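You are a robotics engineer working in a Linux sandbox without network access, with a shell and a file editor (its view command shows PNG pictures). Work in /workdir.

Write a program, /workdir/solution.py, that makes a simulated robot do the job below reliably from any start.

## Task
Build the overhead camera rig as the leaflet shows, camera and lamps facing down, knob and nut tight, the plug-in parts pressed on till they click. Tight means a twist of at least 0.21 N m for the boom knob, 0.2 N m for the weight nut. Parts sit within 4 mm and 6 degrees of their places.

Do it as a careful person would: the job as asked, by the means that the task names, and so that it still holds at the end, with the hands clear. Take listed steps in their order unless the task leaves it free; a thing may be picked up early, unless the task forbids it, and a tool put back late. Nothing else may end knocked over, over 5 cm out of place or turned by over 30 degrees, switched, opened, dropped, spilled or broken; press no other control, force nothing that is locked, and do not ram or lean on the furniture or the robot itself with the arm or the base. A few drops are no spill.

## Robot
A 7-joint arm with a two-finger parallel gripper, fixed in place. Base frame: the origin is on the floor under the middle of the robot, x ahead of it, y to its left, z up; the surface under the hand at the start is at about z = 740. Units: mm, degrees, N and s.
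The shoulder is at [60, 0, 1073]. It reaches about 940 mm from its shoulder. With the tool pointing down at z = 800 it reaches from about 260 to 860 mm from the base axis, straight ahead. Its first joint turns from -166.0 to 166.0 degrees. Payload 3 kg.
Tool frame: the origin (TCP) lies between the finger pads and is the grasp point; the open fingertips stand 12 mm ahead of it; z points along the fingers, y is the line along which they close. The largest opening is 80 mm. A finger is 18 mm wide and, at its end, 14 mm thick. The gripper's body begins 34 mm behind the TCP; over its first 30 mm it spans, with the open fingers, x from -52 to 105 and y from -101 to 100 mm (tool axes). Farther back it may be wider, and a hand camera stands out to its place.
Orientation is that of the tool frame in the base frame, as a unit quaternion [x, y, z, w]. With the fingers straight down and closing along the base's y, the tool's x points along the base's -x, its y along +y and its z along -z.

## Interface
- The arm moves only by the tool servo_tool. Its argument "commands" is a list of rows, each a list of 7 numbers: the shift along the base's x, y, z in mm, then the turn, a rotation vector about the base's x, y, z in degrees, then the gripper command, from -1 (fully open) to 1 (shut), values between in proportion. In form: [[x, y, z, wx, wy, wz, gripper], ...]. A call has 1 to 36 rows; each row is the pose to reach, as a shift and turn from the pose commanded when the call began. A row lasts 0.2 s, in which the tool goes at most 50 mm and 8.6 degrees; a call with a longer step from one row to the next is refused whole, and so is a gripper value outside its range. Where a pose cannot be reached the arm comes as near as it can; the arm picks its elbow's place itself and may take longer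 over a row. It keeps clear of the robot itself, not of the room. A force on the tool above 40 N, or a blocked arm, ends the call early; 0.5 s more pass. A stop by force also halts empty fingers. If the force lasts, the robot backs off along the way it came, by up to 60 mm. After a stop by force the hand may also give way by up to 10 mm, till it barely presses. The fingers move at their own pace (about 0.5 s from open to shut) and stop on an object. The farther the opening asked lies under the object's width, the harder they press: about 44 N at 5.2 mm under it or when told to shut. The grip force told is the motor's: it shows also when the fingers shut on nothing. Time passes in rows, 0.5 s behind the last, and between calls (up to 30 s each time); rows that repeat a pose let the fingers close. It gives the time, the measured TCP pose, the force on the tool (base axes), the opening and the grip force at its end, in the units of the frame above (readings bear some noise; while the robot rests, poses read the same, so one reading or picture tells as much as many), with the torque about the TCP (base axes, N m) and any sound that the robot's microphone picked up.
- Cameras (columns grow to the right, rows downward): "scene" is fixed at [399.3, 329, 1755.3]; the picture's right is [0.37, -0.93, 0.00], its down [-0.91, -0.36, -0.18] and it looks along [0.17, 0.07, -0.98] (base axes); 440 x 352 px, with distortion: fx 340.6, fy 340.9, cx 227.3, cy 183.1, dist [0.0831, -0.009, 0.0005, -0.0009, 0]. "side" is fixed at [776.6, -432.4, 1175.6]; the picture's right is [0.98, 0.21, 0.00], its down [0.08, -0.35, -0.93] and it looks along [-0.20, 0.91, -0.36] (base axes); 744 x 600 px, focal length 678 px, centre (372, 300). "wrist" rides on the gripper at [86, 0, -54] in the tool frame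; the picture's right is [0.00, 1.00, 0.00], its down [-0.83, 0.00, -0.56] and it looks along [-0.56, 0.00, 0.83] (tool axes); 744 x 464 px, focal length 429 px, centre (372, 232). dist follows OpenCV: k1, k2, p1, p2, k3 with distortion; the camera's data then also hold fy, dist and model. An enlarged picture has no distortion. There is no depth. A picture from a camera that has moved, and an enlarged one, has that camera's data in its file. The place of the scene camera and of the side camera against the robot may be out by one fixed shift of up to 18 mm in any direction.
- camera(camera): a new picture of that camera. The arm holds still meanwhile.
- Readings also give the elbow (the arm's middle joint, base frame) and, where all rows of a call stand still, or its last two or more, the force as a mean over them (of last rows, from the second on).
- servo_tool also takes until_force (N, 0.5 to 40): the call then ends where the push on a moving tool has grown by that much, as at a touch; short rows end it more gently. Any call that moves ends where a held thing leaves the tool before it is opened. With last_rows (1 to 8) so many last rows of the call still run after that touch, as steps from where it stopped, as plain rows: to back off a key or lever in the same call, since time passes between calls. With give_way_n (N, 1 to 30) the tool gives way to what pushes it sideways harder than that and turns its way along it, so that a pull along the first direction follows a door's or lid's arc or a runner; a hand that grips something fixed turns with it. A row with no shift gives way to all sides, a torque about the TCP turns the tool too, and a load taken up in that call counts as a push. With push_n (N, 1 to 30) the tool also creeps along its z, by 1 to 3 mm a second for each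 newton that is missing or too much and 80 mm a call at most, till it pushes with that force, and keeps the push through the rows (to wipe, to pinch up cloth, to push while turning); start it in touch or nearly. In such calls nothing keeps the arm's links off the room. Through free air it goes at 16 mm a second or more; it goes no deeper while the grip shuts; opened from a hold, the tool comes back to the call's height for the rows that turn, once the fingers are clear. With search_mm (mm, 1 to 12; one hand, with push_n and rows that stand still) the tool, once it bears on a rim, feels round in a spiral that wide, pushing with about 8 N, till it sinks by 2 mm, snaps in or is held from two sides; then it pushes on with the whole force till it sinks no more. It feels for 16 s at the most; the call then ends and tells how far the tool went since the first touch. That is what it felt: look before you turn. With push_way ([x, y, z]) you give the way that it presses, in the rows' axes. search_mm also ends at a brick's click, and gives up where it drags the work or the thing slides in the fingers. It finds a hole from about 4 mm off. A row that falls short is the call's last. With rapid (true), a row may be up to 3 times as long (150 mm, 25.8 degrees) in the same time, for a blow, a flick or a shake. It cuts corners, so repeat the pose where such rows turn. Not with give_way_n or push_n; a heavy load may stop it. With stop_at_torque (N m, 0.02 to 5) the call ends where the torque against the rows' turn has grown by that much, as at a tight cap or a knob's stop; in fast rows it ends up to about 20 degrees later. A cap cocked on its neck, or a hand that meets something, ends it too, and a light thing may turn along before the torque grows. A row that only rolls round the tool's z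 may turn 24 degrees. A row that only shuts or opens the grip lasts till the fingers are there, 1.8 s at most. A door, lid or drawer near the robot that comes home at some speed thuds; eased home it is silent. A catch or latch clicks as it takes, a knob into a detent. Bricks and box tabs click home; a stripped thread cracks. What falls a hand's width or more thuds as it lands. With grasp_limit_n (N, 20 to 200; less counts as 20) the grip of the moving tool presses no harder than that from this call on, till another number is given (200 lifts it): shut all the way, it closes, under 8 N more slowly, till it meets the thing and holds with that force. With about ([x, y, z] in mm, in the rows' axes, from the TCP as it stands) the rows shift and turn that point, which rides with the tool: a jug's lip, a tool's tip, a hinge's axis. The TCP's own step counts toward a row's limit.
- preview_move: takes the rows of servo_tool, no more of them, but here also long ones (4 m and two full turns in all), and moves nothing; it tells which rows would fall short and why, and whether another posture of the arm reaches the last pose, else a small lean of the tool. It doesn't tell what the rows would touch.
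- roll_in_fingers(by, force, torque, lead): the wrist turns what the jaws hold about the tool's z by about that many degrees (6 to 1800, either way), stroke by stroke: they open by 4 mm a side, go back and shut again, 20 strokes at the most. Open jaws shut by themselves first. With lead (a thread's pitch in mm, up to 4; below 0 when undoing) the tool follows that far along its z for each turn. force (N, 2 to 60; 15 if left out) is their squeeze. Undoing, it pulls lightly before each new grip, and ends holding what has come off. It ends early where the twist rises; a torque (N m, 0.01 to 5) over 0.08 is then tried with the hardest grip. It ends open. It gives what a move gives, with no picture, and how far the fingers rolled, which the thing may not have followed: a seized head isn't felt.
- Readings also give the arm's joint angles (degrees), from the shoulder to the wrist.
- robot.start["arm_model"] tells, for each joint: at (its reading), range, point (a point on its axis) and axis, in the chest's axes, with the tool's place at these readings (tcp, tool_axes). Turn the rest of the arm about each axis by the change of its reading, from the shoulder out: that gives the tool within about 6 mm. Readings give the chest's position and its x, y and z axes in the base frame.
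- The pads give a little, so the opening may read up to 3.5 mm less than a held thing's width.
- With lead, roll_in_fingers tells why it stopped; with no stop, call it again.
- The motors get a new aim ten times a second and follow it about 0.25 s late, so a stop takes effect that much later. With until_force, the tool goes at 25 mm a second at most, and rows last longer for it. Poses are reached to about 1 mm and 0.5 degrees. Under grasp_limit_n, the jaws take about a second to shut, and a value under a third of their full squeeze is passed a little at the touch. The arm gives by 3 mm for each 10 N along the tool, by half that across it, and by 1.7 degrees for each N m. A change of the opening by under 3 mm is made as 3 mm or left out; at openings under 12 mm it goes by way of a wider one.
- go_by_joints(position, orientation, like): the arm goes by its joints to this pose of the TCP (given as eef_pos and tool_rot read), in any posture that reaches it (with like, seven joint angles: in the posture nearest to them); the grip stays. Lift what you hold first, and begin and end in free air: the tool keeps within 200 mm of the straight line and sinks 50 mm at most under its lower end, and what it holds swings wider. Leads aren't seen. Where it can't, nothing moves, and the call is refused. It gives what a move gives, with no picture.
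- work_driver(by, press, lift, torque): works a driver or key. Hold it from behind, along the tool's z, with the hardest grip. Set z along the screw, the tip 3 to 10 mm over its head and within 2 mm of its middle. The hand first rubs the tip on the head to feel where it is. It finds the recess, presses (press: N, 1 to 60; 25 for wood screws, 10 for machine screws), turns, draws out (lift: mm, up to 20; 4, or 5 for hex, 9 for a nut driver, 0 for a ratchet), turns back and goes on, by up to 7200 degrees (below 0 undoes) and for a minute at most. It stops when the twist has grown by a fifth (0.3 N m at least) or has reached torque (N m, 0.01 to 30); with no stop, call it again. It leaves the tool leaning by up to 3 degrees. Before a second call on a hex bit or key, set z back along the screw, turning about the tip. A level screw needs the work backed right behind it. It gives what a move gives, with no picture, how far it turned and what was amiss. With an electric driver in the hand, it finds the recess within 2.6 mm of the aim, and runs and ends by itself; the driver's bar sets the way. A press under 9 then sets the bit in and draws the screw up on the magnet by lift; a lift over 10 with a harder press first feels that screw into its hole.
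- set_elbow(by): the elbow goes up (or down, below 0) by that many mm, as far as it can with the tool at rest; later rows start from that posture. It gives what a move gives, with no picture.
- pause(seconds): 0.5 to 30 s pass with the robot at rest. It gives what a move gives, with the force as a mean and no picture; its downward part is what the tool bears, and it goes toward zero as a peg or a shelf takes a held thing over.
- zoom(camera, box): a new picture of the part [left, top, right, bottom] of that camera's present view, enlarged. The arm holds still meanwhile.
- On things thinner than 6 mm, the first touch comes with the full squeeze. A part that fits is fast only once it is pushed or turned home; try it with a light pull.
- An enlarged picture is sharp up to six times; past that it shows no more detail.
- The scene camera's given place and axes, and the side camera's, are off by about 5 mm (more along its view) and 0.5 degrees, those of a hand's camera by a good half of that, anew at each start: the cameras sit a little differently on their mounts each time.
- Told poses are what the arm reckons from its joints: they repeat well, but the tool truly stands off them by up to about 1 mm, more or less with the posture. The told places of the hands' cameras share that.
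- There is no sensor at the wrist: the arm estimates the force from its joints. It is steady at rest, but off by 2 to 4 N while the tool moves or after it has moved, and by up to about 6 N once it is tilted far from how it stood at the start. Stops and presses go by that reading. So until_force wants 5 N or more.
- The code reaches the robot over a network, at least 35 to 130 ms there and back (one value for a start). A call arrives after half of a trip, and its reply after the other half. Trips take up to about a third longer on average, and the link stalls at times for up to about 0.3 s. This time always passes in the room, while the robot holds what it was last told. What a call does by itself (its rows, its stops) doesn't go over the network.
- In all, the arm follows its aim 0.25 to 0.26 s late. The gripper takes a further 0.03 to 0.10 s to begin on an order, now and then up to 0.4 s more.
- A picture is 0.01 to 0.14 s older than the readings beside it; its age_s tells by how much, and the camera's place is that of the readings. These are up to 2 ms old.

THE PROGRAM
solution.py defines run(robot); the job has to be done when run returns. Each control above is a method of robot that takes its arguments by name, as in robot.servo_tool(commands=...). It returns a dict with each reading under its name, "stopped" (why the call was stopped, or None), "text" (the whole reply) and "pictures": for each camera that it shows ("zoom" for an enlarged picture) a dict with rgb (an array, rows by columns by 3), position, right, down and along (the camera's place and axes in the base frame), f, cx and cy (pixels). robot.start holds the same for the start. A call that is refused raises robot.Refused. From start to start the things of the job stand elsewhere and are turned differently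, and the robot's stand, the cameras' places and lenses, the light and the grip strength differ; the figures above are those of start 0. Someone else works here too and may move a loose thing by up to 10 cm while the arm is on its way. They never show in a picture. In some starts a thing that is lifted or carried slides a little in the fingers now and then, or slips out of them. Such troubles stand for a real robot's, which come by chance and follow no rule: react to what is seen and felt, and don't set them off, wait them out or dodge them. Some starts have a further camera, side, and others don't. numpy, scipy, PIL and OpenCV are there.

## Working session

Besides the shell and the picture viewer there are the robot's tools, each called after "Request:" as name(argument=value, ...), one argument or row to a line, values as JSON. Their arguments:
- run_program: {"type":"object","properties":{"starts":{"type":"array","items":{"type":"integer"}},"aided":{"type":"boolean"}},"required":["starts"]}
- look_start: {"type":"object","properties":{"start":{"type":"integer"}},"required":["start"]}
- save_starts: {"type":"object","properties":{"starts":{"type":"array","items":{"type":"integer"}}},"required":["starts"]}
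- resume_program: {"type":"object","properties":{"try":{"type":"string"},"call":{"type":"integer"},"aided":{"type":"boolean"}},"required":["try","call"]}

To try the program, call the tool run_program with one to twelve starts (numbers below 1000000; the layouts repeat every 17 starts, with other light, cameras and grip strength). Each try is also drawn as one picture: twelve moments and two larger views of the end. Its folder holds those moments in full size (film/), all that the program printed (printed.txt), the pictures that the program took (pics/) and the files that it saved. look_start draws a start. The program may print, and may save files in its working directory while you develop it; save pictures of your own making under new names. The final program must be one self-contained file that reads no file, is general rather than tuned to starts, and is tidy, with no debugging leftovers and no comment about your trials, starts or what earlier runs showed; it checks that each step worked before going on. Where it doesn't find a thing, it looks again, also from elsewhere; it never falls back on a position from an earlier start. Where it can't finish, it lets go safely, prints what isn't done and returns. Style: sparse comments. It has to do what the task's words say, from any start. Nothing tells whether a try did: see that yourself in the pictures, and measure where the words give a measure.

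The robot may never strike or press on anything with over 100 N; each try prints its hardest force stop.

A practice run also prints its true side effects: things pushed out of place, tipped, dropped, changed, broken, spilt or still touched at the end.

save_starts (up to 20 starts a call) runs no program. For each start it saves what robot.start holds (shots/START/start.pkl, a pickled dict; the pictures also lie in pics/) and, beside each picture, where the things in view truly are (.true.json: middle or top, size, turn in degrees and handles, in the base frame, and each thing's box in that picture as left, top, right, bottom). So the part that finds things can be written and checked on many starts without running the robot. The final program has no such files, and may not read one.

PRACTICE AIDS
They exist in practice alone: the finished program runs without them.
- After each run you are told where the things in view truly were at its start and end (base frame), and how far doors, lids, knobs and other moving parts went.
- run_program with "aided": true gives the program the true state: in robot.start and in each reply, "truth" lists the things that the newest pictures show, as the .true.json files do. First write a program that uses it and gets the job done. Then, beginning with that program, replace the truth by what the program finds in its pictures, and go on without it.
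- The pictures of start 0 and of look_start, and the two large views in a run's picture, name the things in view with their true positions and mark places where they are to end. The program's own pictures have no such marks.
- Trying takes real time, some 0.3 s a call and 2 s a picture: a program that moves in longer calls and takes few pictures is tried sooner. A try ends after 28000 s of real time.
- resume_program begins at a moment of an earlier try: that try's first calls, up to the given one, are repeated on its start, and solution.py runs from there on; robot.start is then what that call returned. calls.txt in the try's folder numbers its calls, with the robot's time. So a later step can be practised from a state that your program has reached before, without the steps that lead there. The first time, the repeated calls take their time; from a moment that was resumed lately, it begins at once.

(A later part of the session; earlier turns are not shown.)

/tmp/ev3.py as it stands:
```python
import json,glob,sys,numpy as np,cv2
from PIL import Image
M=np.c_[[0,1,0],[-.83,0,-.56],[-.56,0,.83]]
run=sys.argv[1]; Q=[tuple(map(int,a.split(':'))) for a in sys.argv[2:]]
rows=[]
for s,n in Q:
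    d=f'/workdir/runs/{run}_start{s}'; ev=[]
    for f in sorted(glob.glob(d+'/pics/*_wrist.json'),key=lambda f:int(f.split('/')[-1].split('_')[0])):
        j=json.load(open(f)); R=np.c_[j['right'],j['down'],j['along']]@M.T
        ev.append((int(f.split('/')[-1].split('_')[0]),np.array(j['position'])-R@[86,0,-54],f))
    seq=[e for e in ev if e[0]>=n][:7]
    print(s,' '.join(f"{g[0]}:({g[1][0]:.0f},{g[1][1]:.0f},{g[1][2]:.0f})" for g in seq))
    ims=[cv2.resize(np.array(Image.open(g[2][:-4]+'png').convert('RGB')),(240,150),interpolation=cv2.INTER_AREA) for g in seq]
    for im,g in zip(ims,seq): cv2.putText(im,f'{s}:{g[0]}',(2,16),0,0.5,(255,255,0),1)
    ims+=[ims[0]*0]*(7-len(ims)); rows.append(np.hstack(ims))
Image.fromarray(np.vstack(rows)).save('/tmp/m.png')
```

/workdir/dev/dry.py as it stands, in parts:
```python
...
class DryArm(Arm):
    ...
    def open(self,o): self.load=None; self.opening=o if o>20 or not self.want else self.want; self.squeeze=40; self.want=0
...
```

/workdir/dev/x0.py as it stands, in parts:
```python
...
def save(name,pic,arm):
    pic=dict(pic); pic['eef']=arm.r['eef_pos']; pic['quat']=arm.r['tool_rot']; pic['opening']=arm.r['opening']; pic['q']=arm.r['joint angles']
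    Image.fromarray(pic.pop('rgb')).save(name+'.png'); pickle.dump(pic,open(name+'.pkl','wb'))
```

View /tmp/m.png

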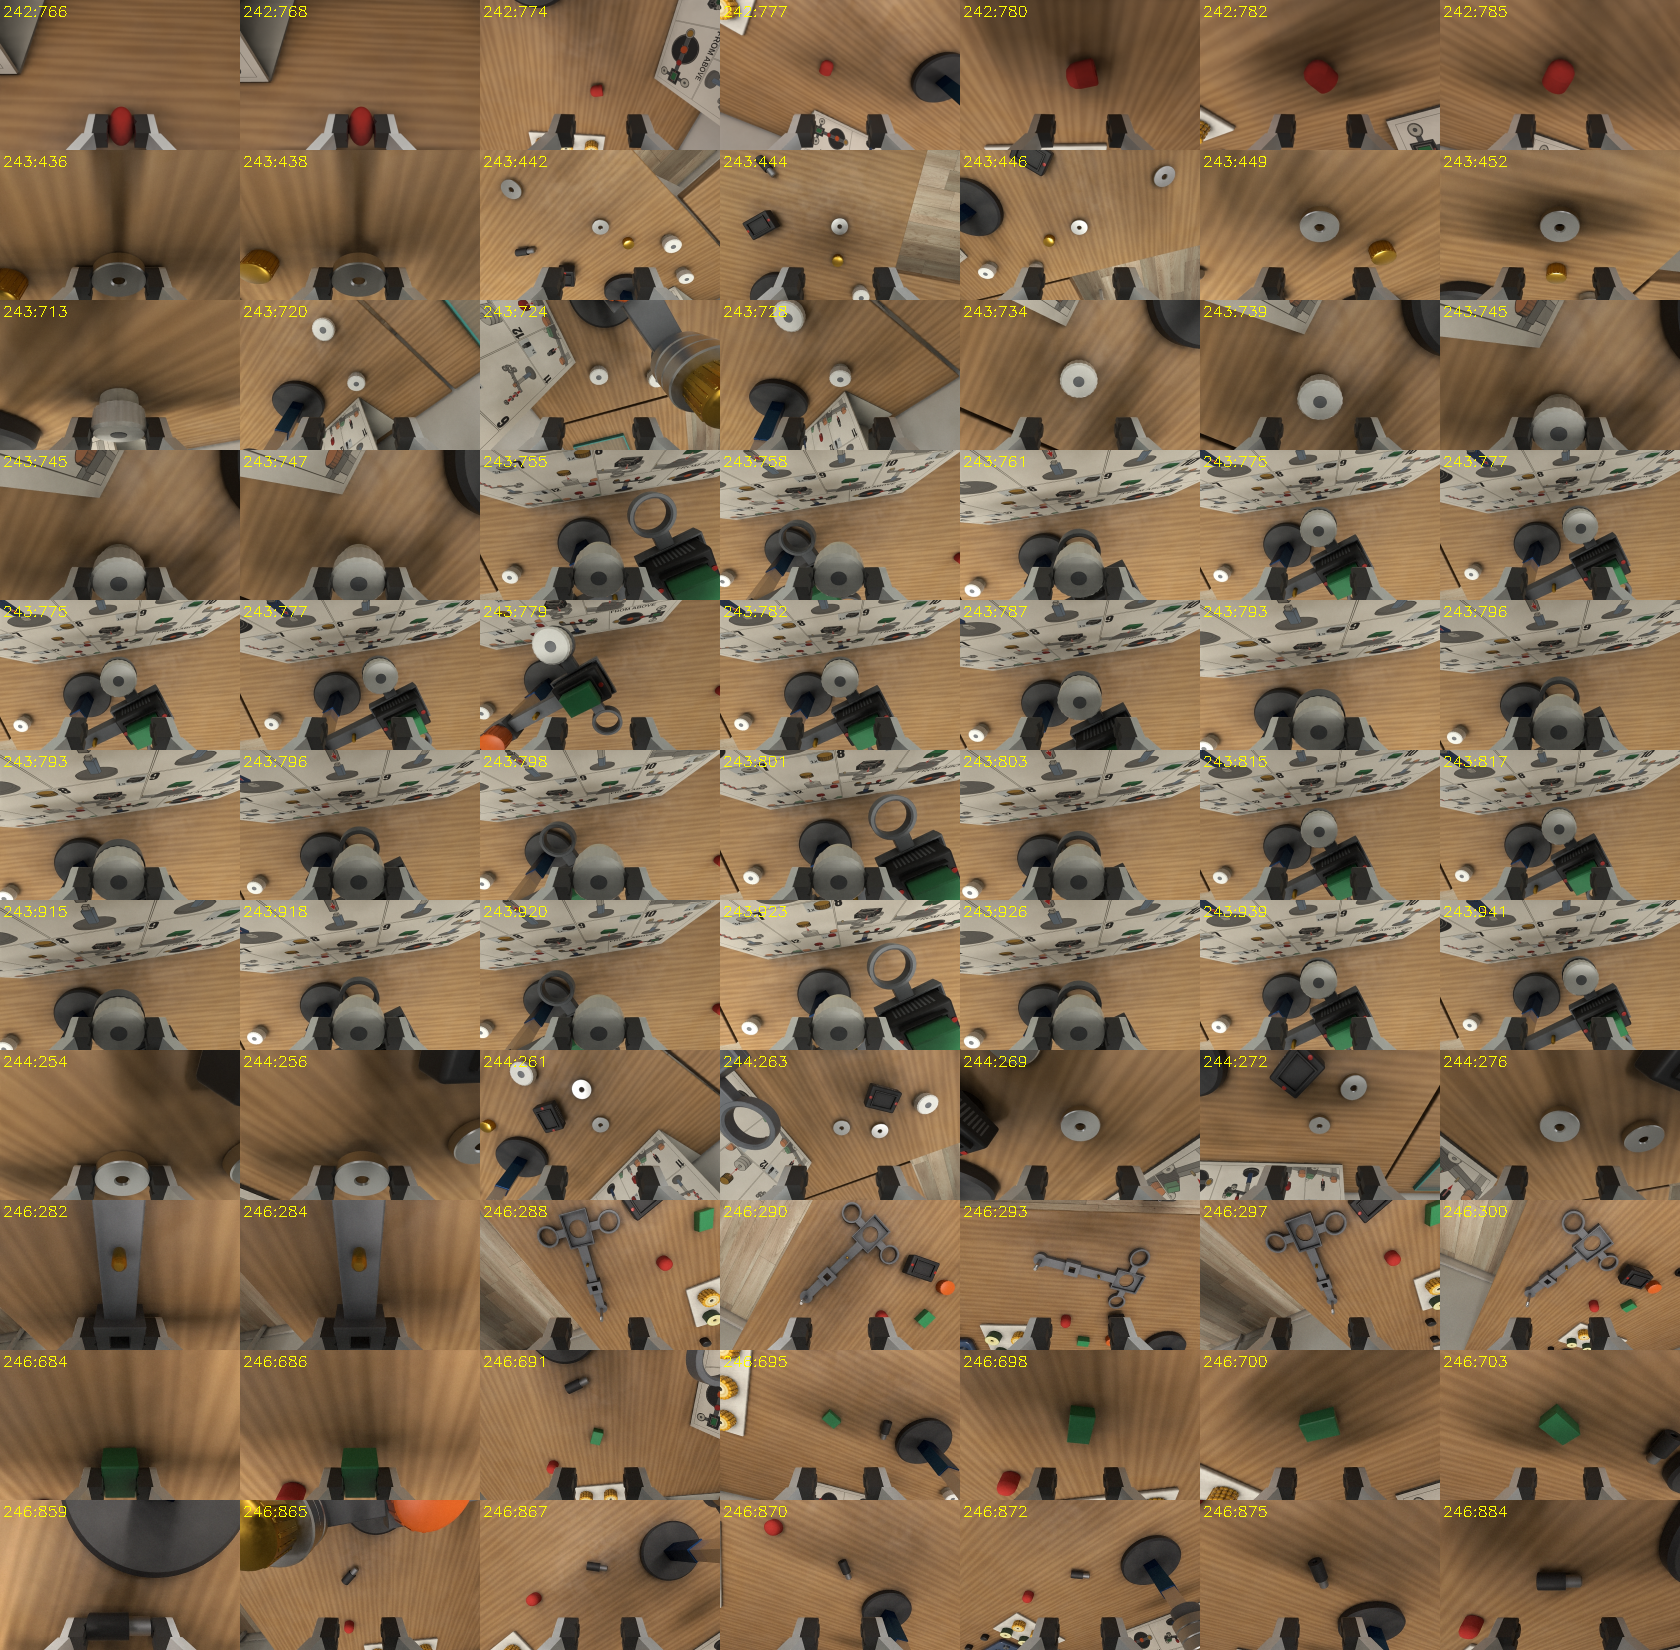

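```bash
cd /workdir && python3 /tmp/ev3.py 055 247:745 247:783 249:315 249:335 243:45 243:112 248:165 244:428 240:685 246:114 && cp /tmp/m.png /tmp/m1.png && python3 - <<'E'
from PIL import Image, ImageDraw
W=Image.new('RGB',(4*440,3*352))
import glob
for k,s in enumerate(range(240,252)):
    f=sorted(glob.glob(f'/workdir/runs/055_start{s}/film/*.png'))[-1]
    im=Image.open(f).convert('RGB').resize((440,352)); ImageDraw.Draw(im).text((4,4),str(s),fill=(255,255,0)); W.paste(im,(440*(k%4),352*(k//4)))
W.save('/tmp/m2.png')
E
```

```text
247 746:(425,-526,1010) 748:(459,-517,1018) 750:(448,-470,1018) 756:(735,-462,801) 760:(708,-417,1029) 763:(623,-525,1028) 765:(761,-386,857)
247 785:(754,-424,759) 790:(636,-163,789) 798:(637,-163,817) 802:(670,-132,801) 807:(654,-146,779) 813:(639,-161,758) 815:(639,-161,778)
249 320:(570,-46,816) 325:(565,-43,786) 336:(554,-41,816) 339:(524,36,969) 341:(559,-37,983) 344:(511,-104,968) 346:(552,12,809)
249 336:(554,-41,816) 339:(524,36,969) 341:(559,-37,983) 344:(511,-104,968) 346:(552,12,809) 349:(551,15,810) 352:(550,16,810)
243 52:(487,207,810) 58:(501,211,784) 75:(515,215,814) 78:(519,279,966) 81:(586,237,979) 84:(575,159,966) 88:(603,211,856)
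243 114:(609,184,758) 116:(609,184,778) 126:(742,-32,863) 129:(791,-22,864) 131:(767,-28,857) 172:(382,-506,787) 183:(357,-523,806)
248 181:(707,-262,887) 183:(683,-226,895) 186:(733,-228,895) 191:(834,-20,884) 194:(834,-20,854) 201:(835,-20,824) 203:(834,-19,844)
244 430:(538,-119,758) 441:(407,-391,787) 450:(417,-401,814) 452:(405,-388,821) 458:(405,-388,791) 464:(406,-389,761) 466:(406,-389,781)
240 687:(553,-273,755) 691:(436,-321,785) 700:(435,-321,812) 707:(441,-281,810) 712:(438,-295,783) 718:(436,-309,758) 720:(436,-309,777)
246 116:(446,-647,758) 125:(40,-487,822) 136:(98,-488,804) 143:(340,-756,815) 148:(333,-762,786) 155:(328,-767,758) 163:(-144,-612,786)
```

View /tmp/m1.png

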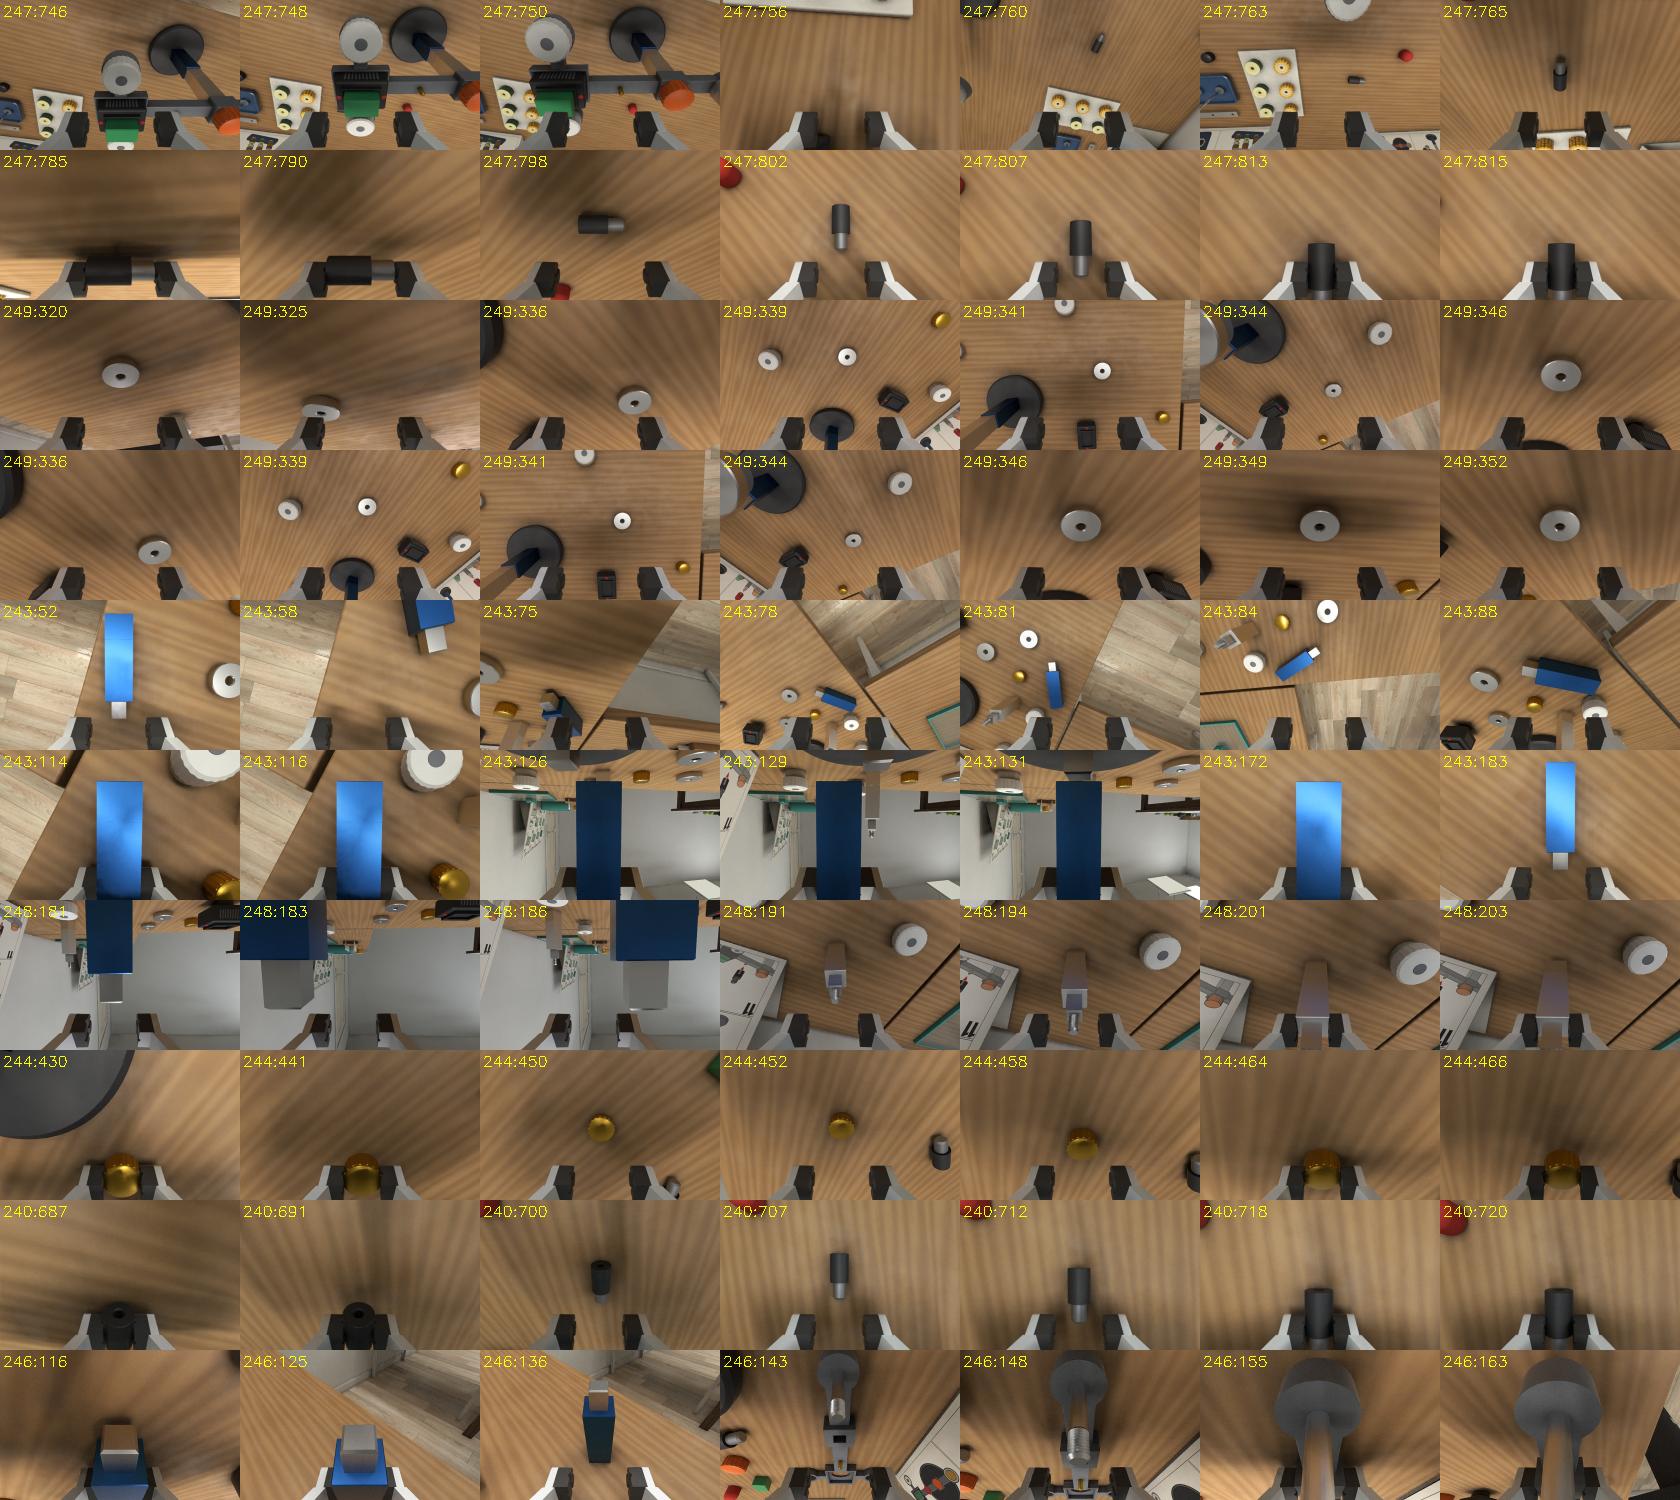

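View /tmp/m2.png

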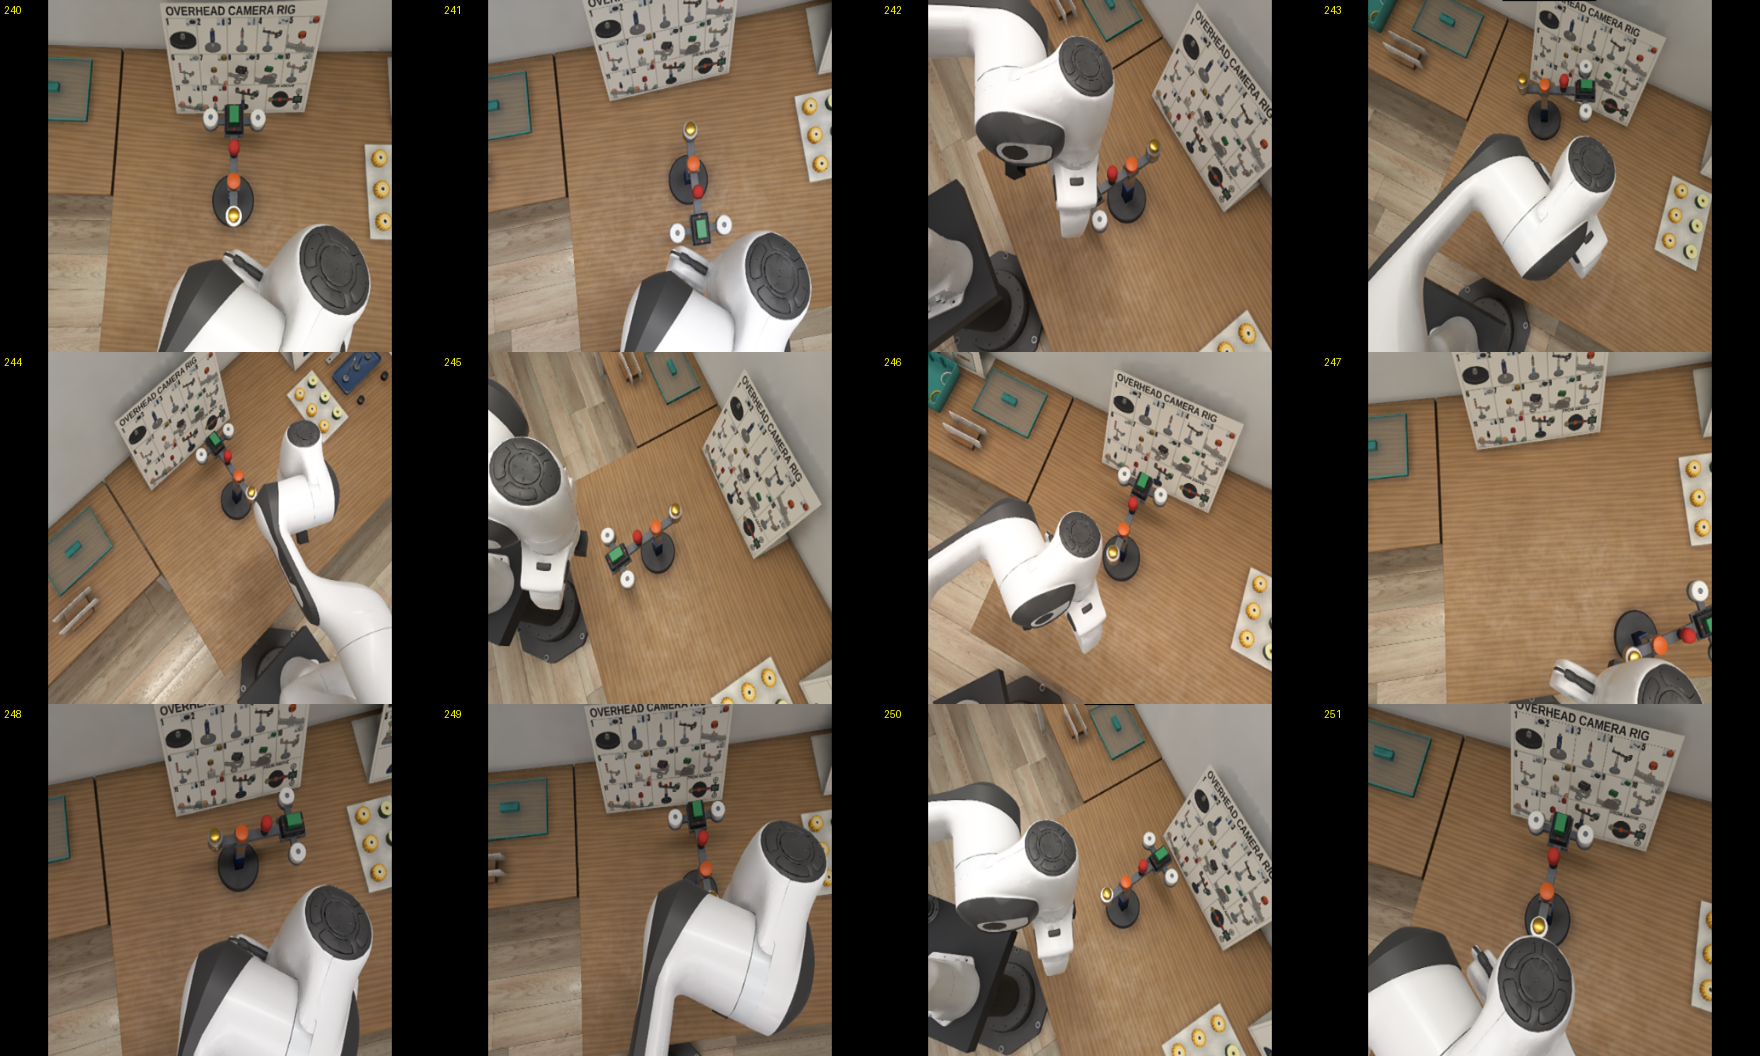

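```bash
cd /workdir && python3 /tmp/ev3.py 055 248:115 248:131 248:150 243:126; sed -n '/^10[0-9] /,/^17[0-9] /p' runs/055_start243/calls.txt | awk '{printf "%s:%s ", $1, substr($4,1,3)}'; cmp solution.py final_v5.py && echo final in place
```

```text
248 117:(674,-55,810) 123:(690,-57,784) 129:(705,-59,758) 131:(705,-59,778) 137:(695,-269,863) 139:(595,-261,862) 143:(385,-234,1206)
248 131:(705,-59,778) 137:(695,-269,863) 139:(595,-261,862) 143:(385,-234,1206) 146:(461,0,1206) 148:(580,18,1205) 152:(556,-160,1206)
248 152:(556,-160,1206) 155:(470,-319,1206) 156:(470,-319,1206) 160:(656,-295,863) 162:(708,-261,863) 164:(708,-263,855) 181:(707,-262,887)
243 126:(742,-32,863) 129:(791,-22,864) 131:(767,-28,857) 172:(382,-506,787) 183:(357,-523,806) 185:(356,-525,801) 190:(373,-513,779)
100:ser 101:cam 102:ser 103:ser 104:cam 105:ser 106:cam 107:ser 108:ser 109:ser 110:ser 111:ser 112:ser 113:ser 114:ser 115:ser 116:ser 117:ser 118:ser 119:ser 120:ser 121:ser 122:ser 123:ser 124:ser 125:ser 126:ser 127:ser 128:ser 129:ser 130:ser 131:ser 132:ser 133:ser 134:ser 135:ser 136:ser 137:ser 138:ser 139:go_ 140:ser 141:go_ 142:cam 143:ser 144:ser 145:ser 146:ser 147:ser 148:ser 149:ser 150:ser 151:ser 152:cam 153:ser 154:cam 155:ser 156:ser 157:ser 158:ser 159:cam 160:ser 161:ser 162:ser 163:ser 164:ser 165:cam 166:ser 167:cam 168:ser 169:go_ 170:ser final in place
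```

View /tmp/m.png

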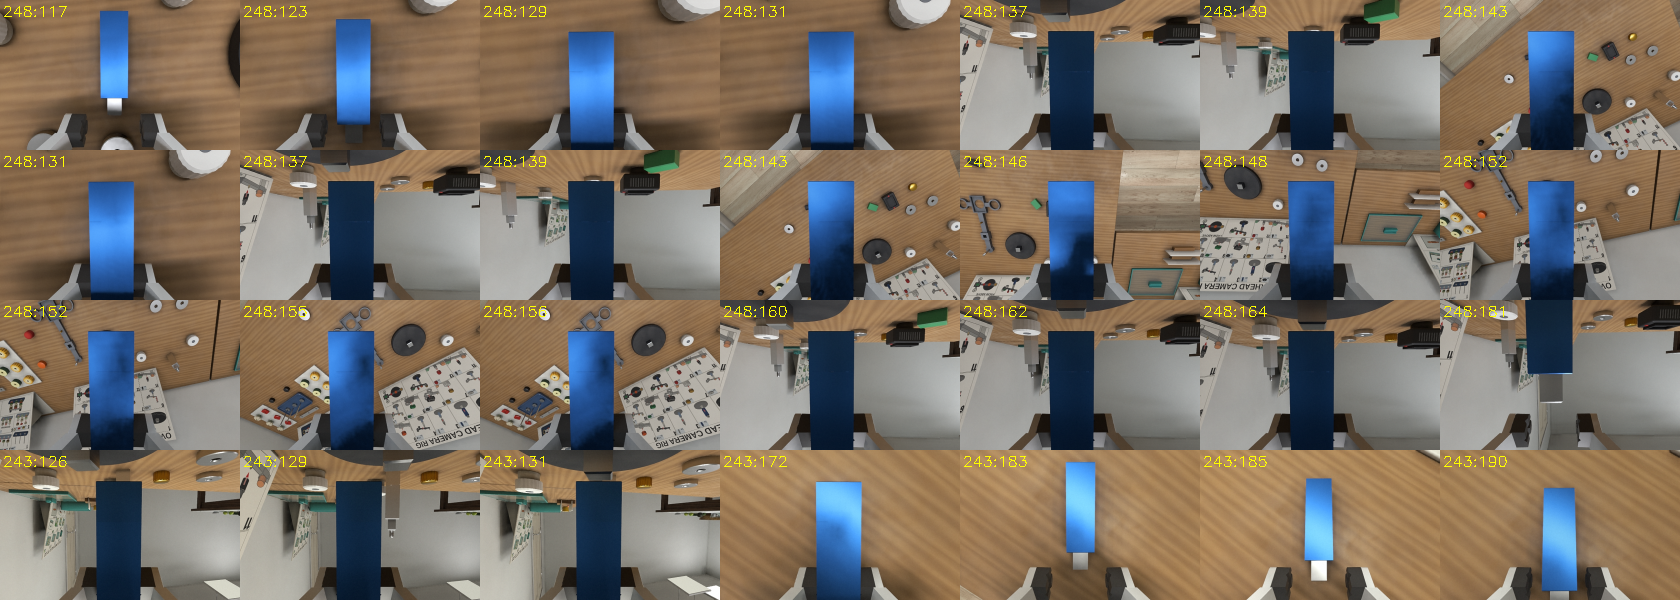

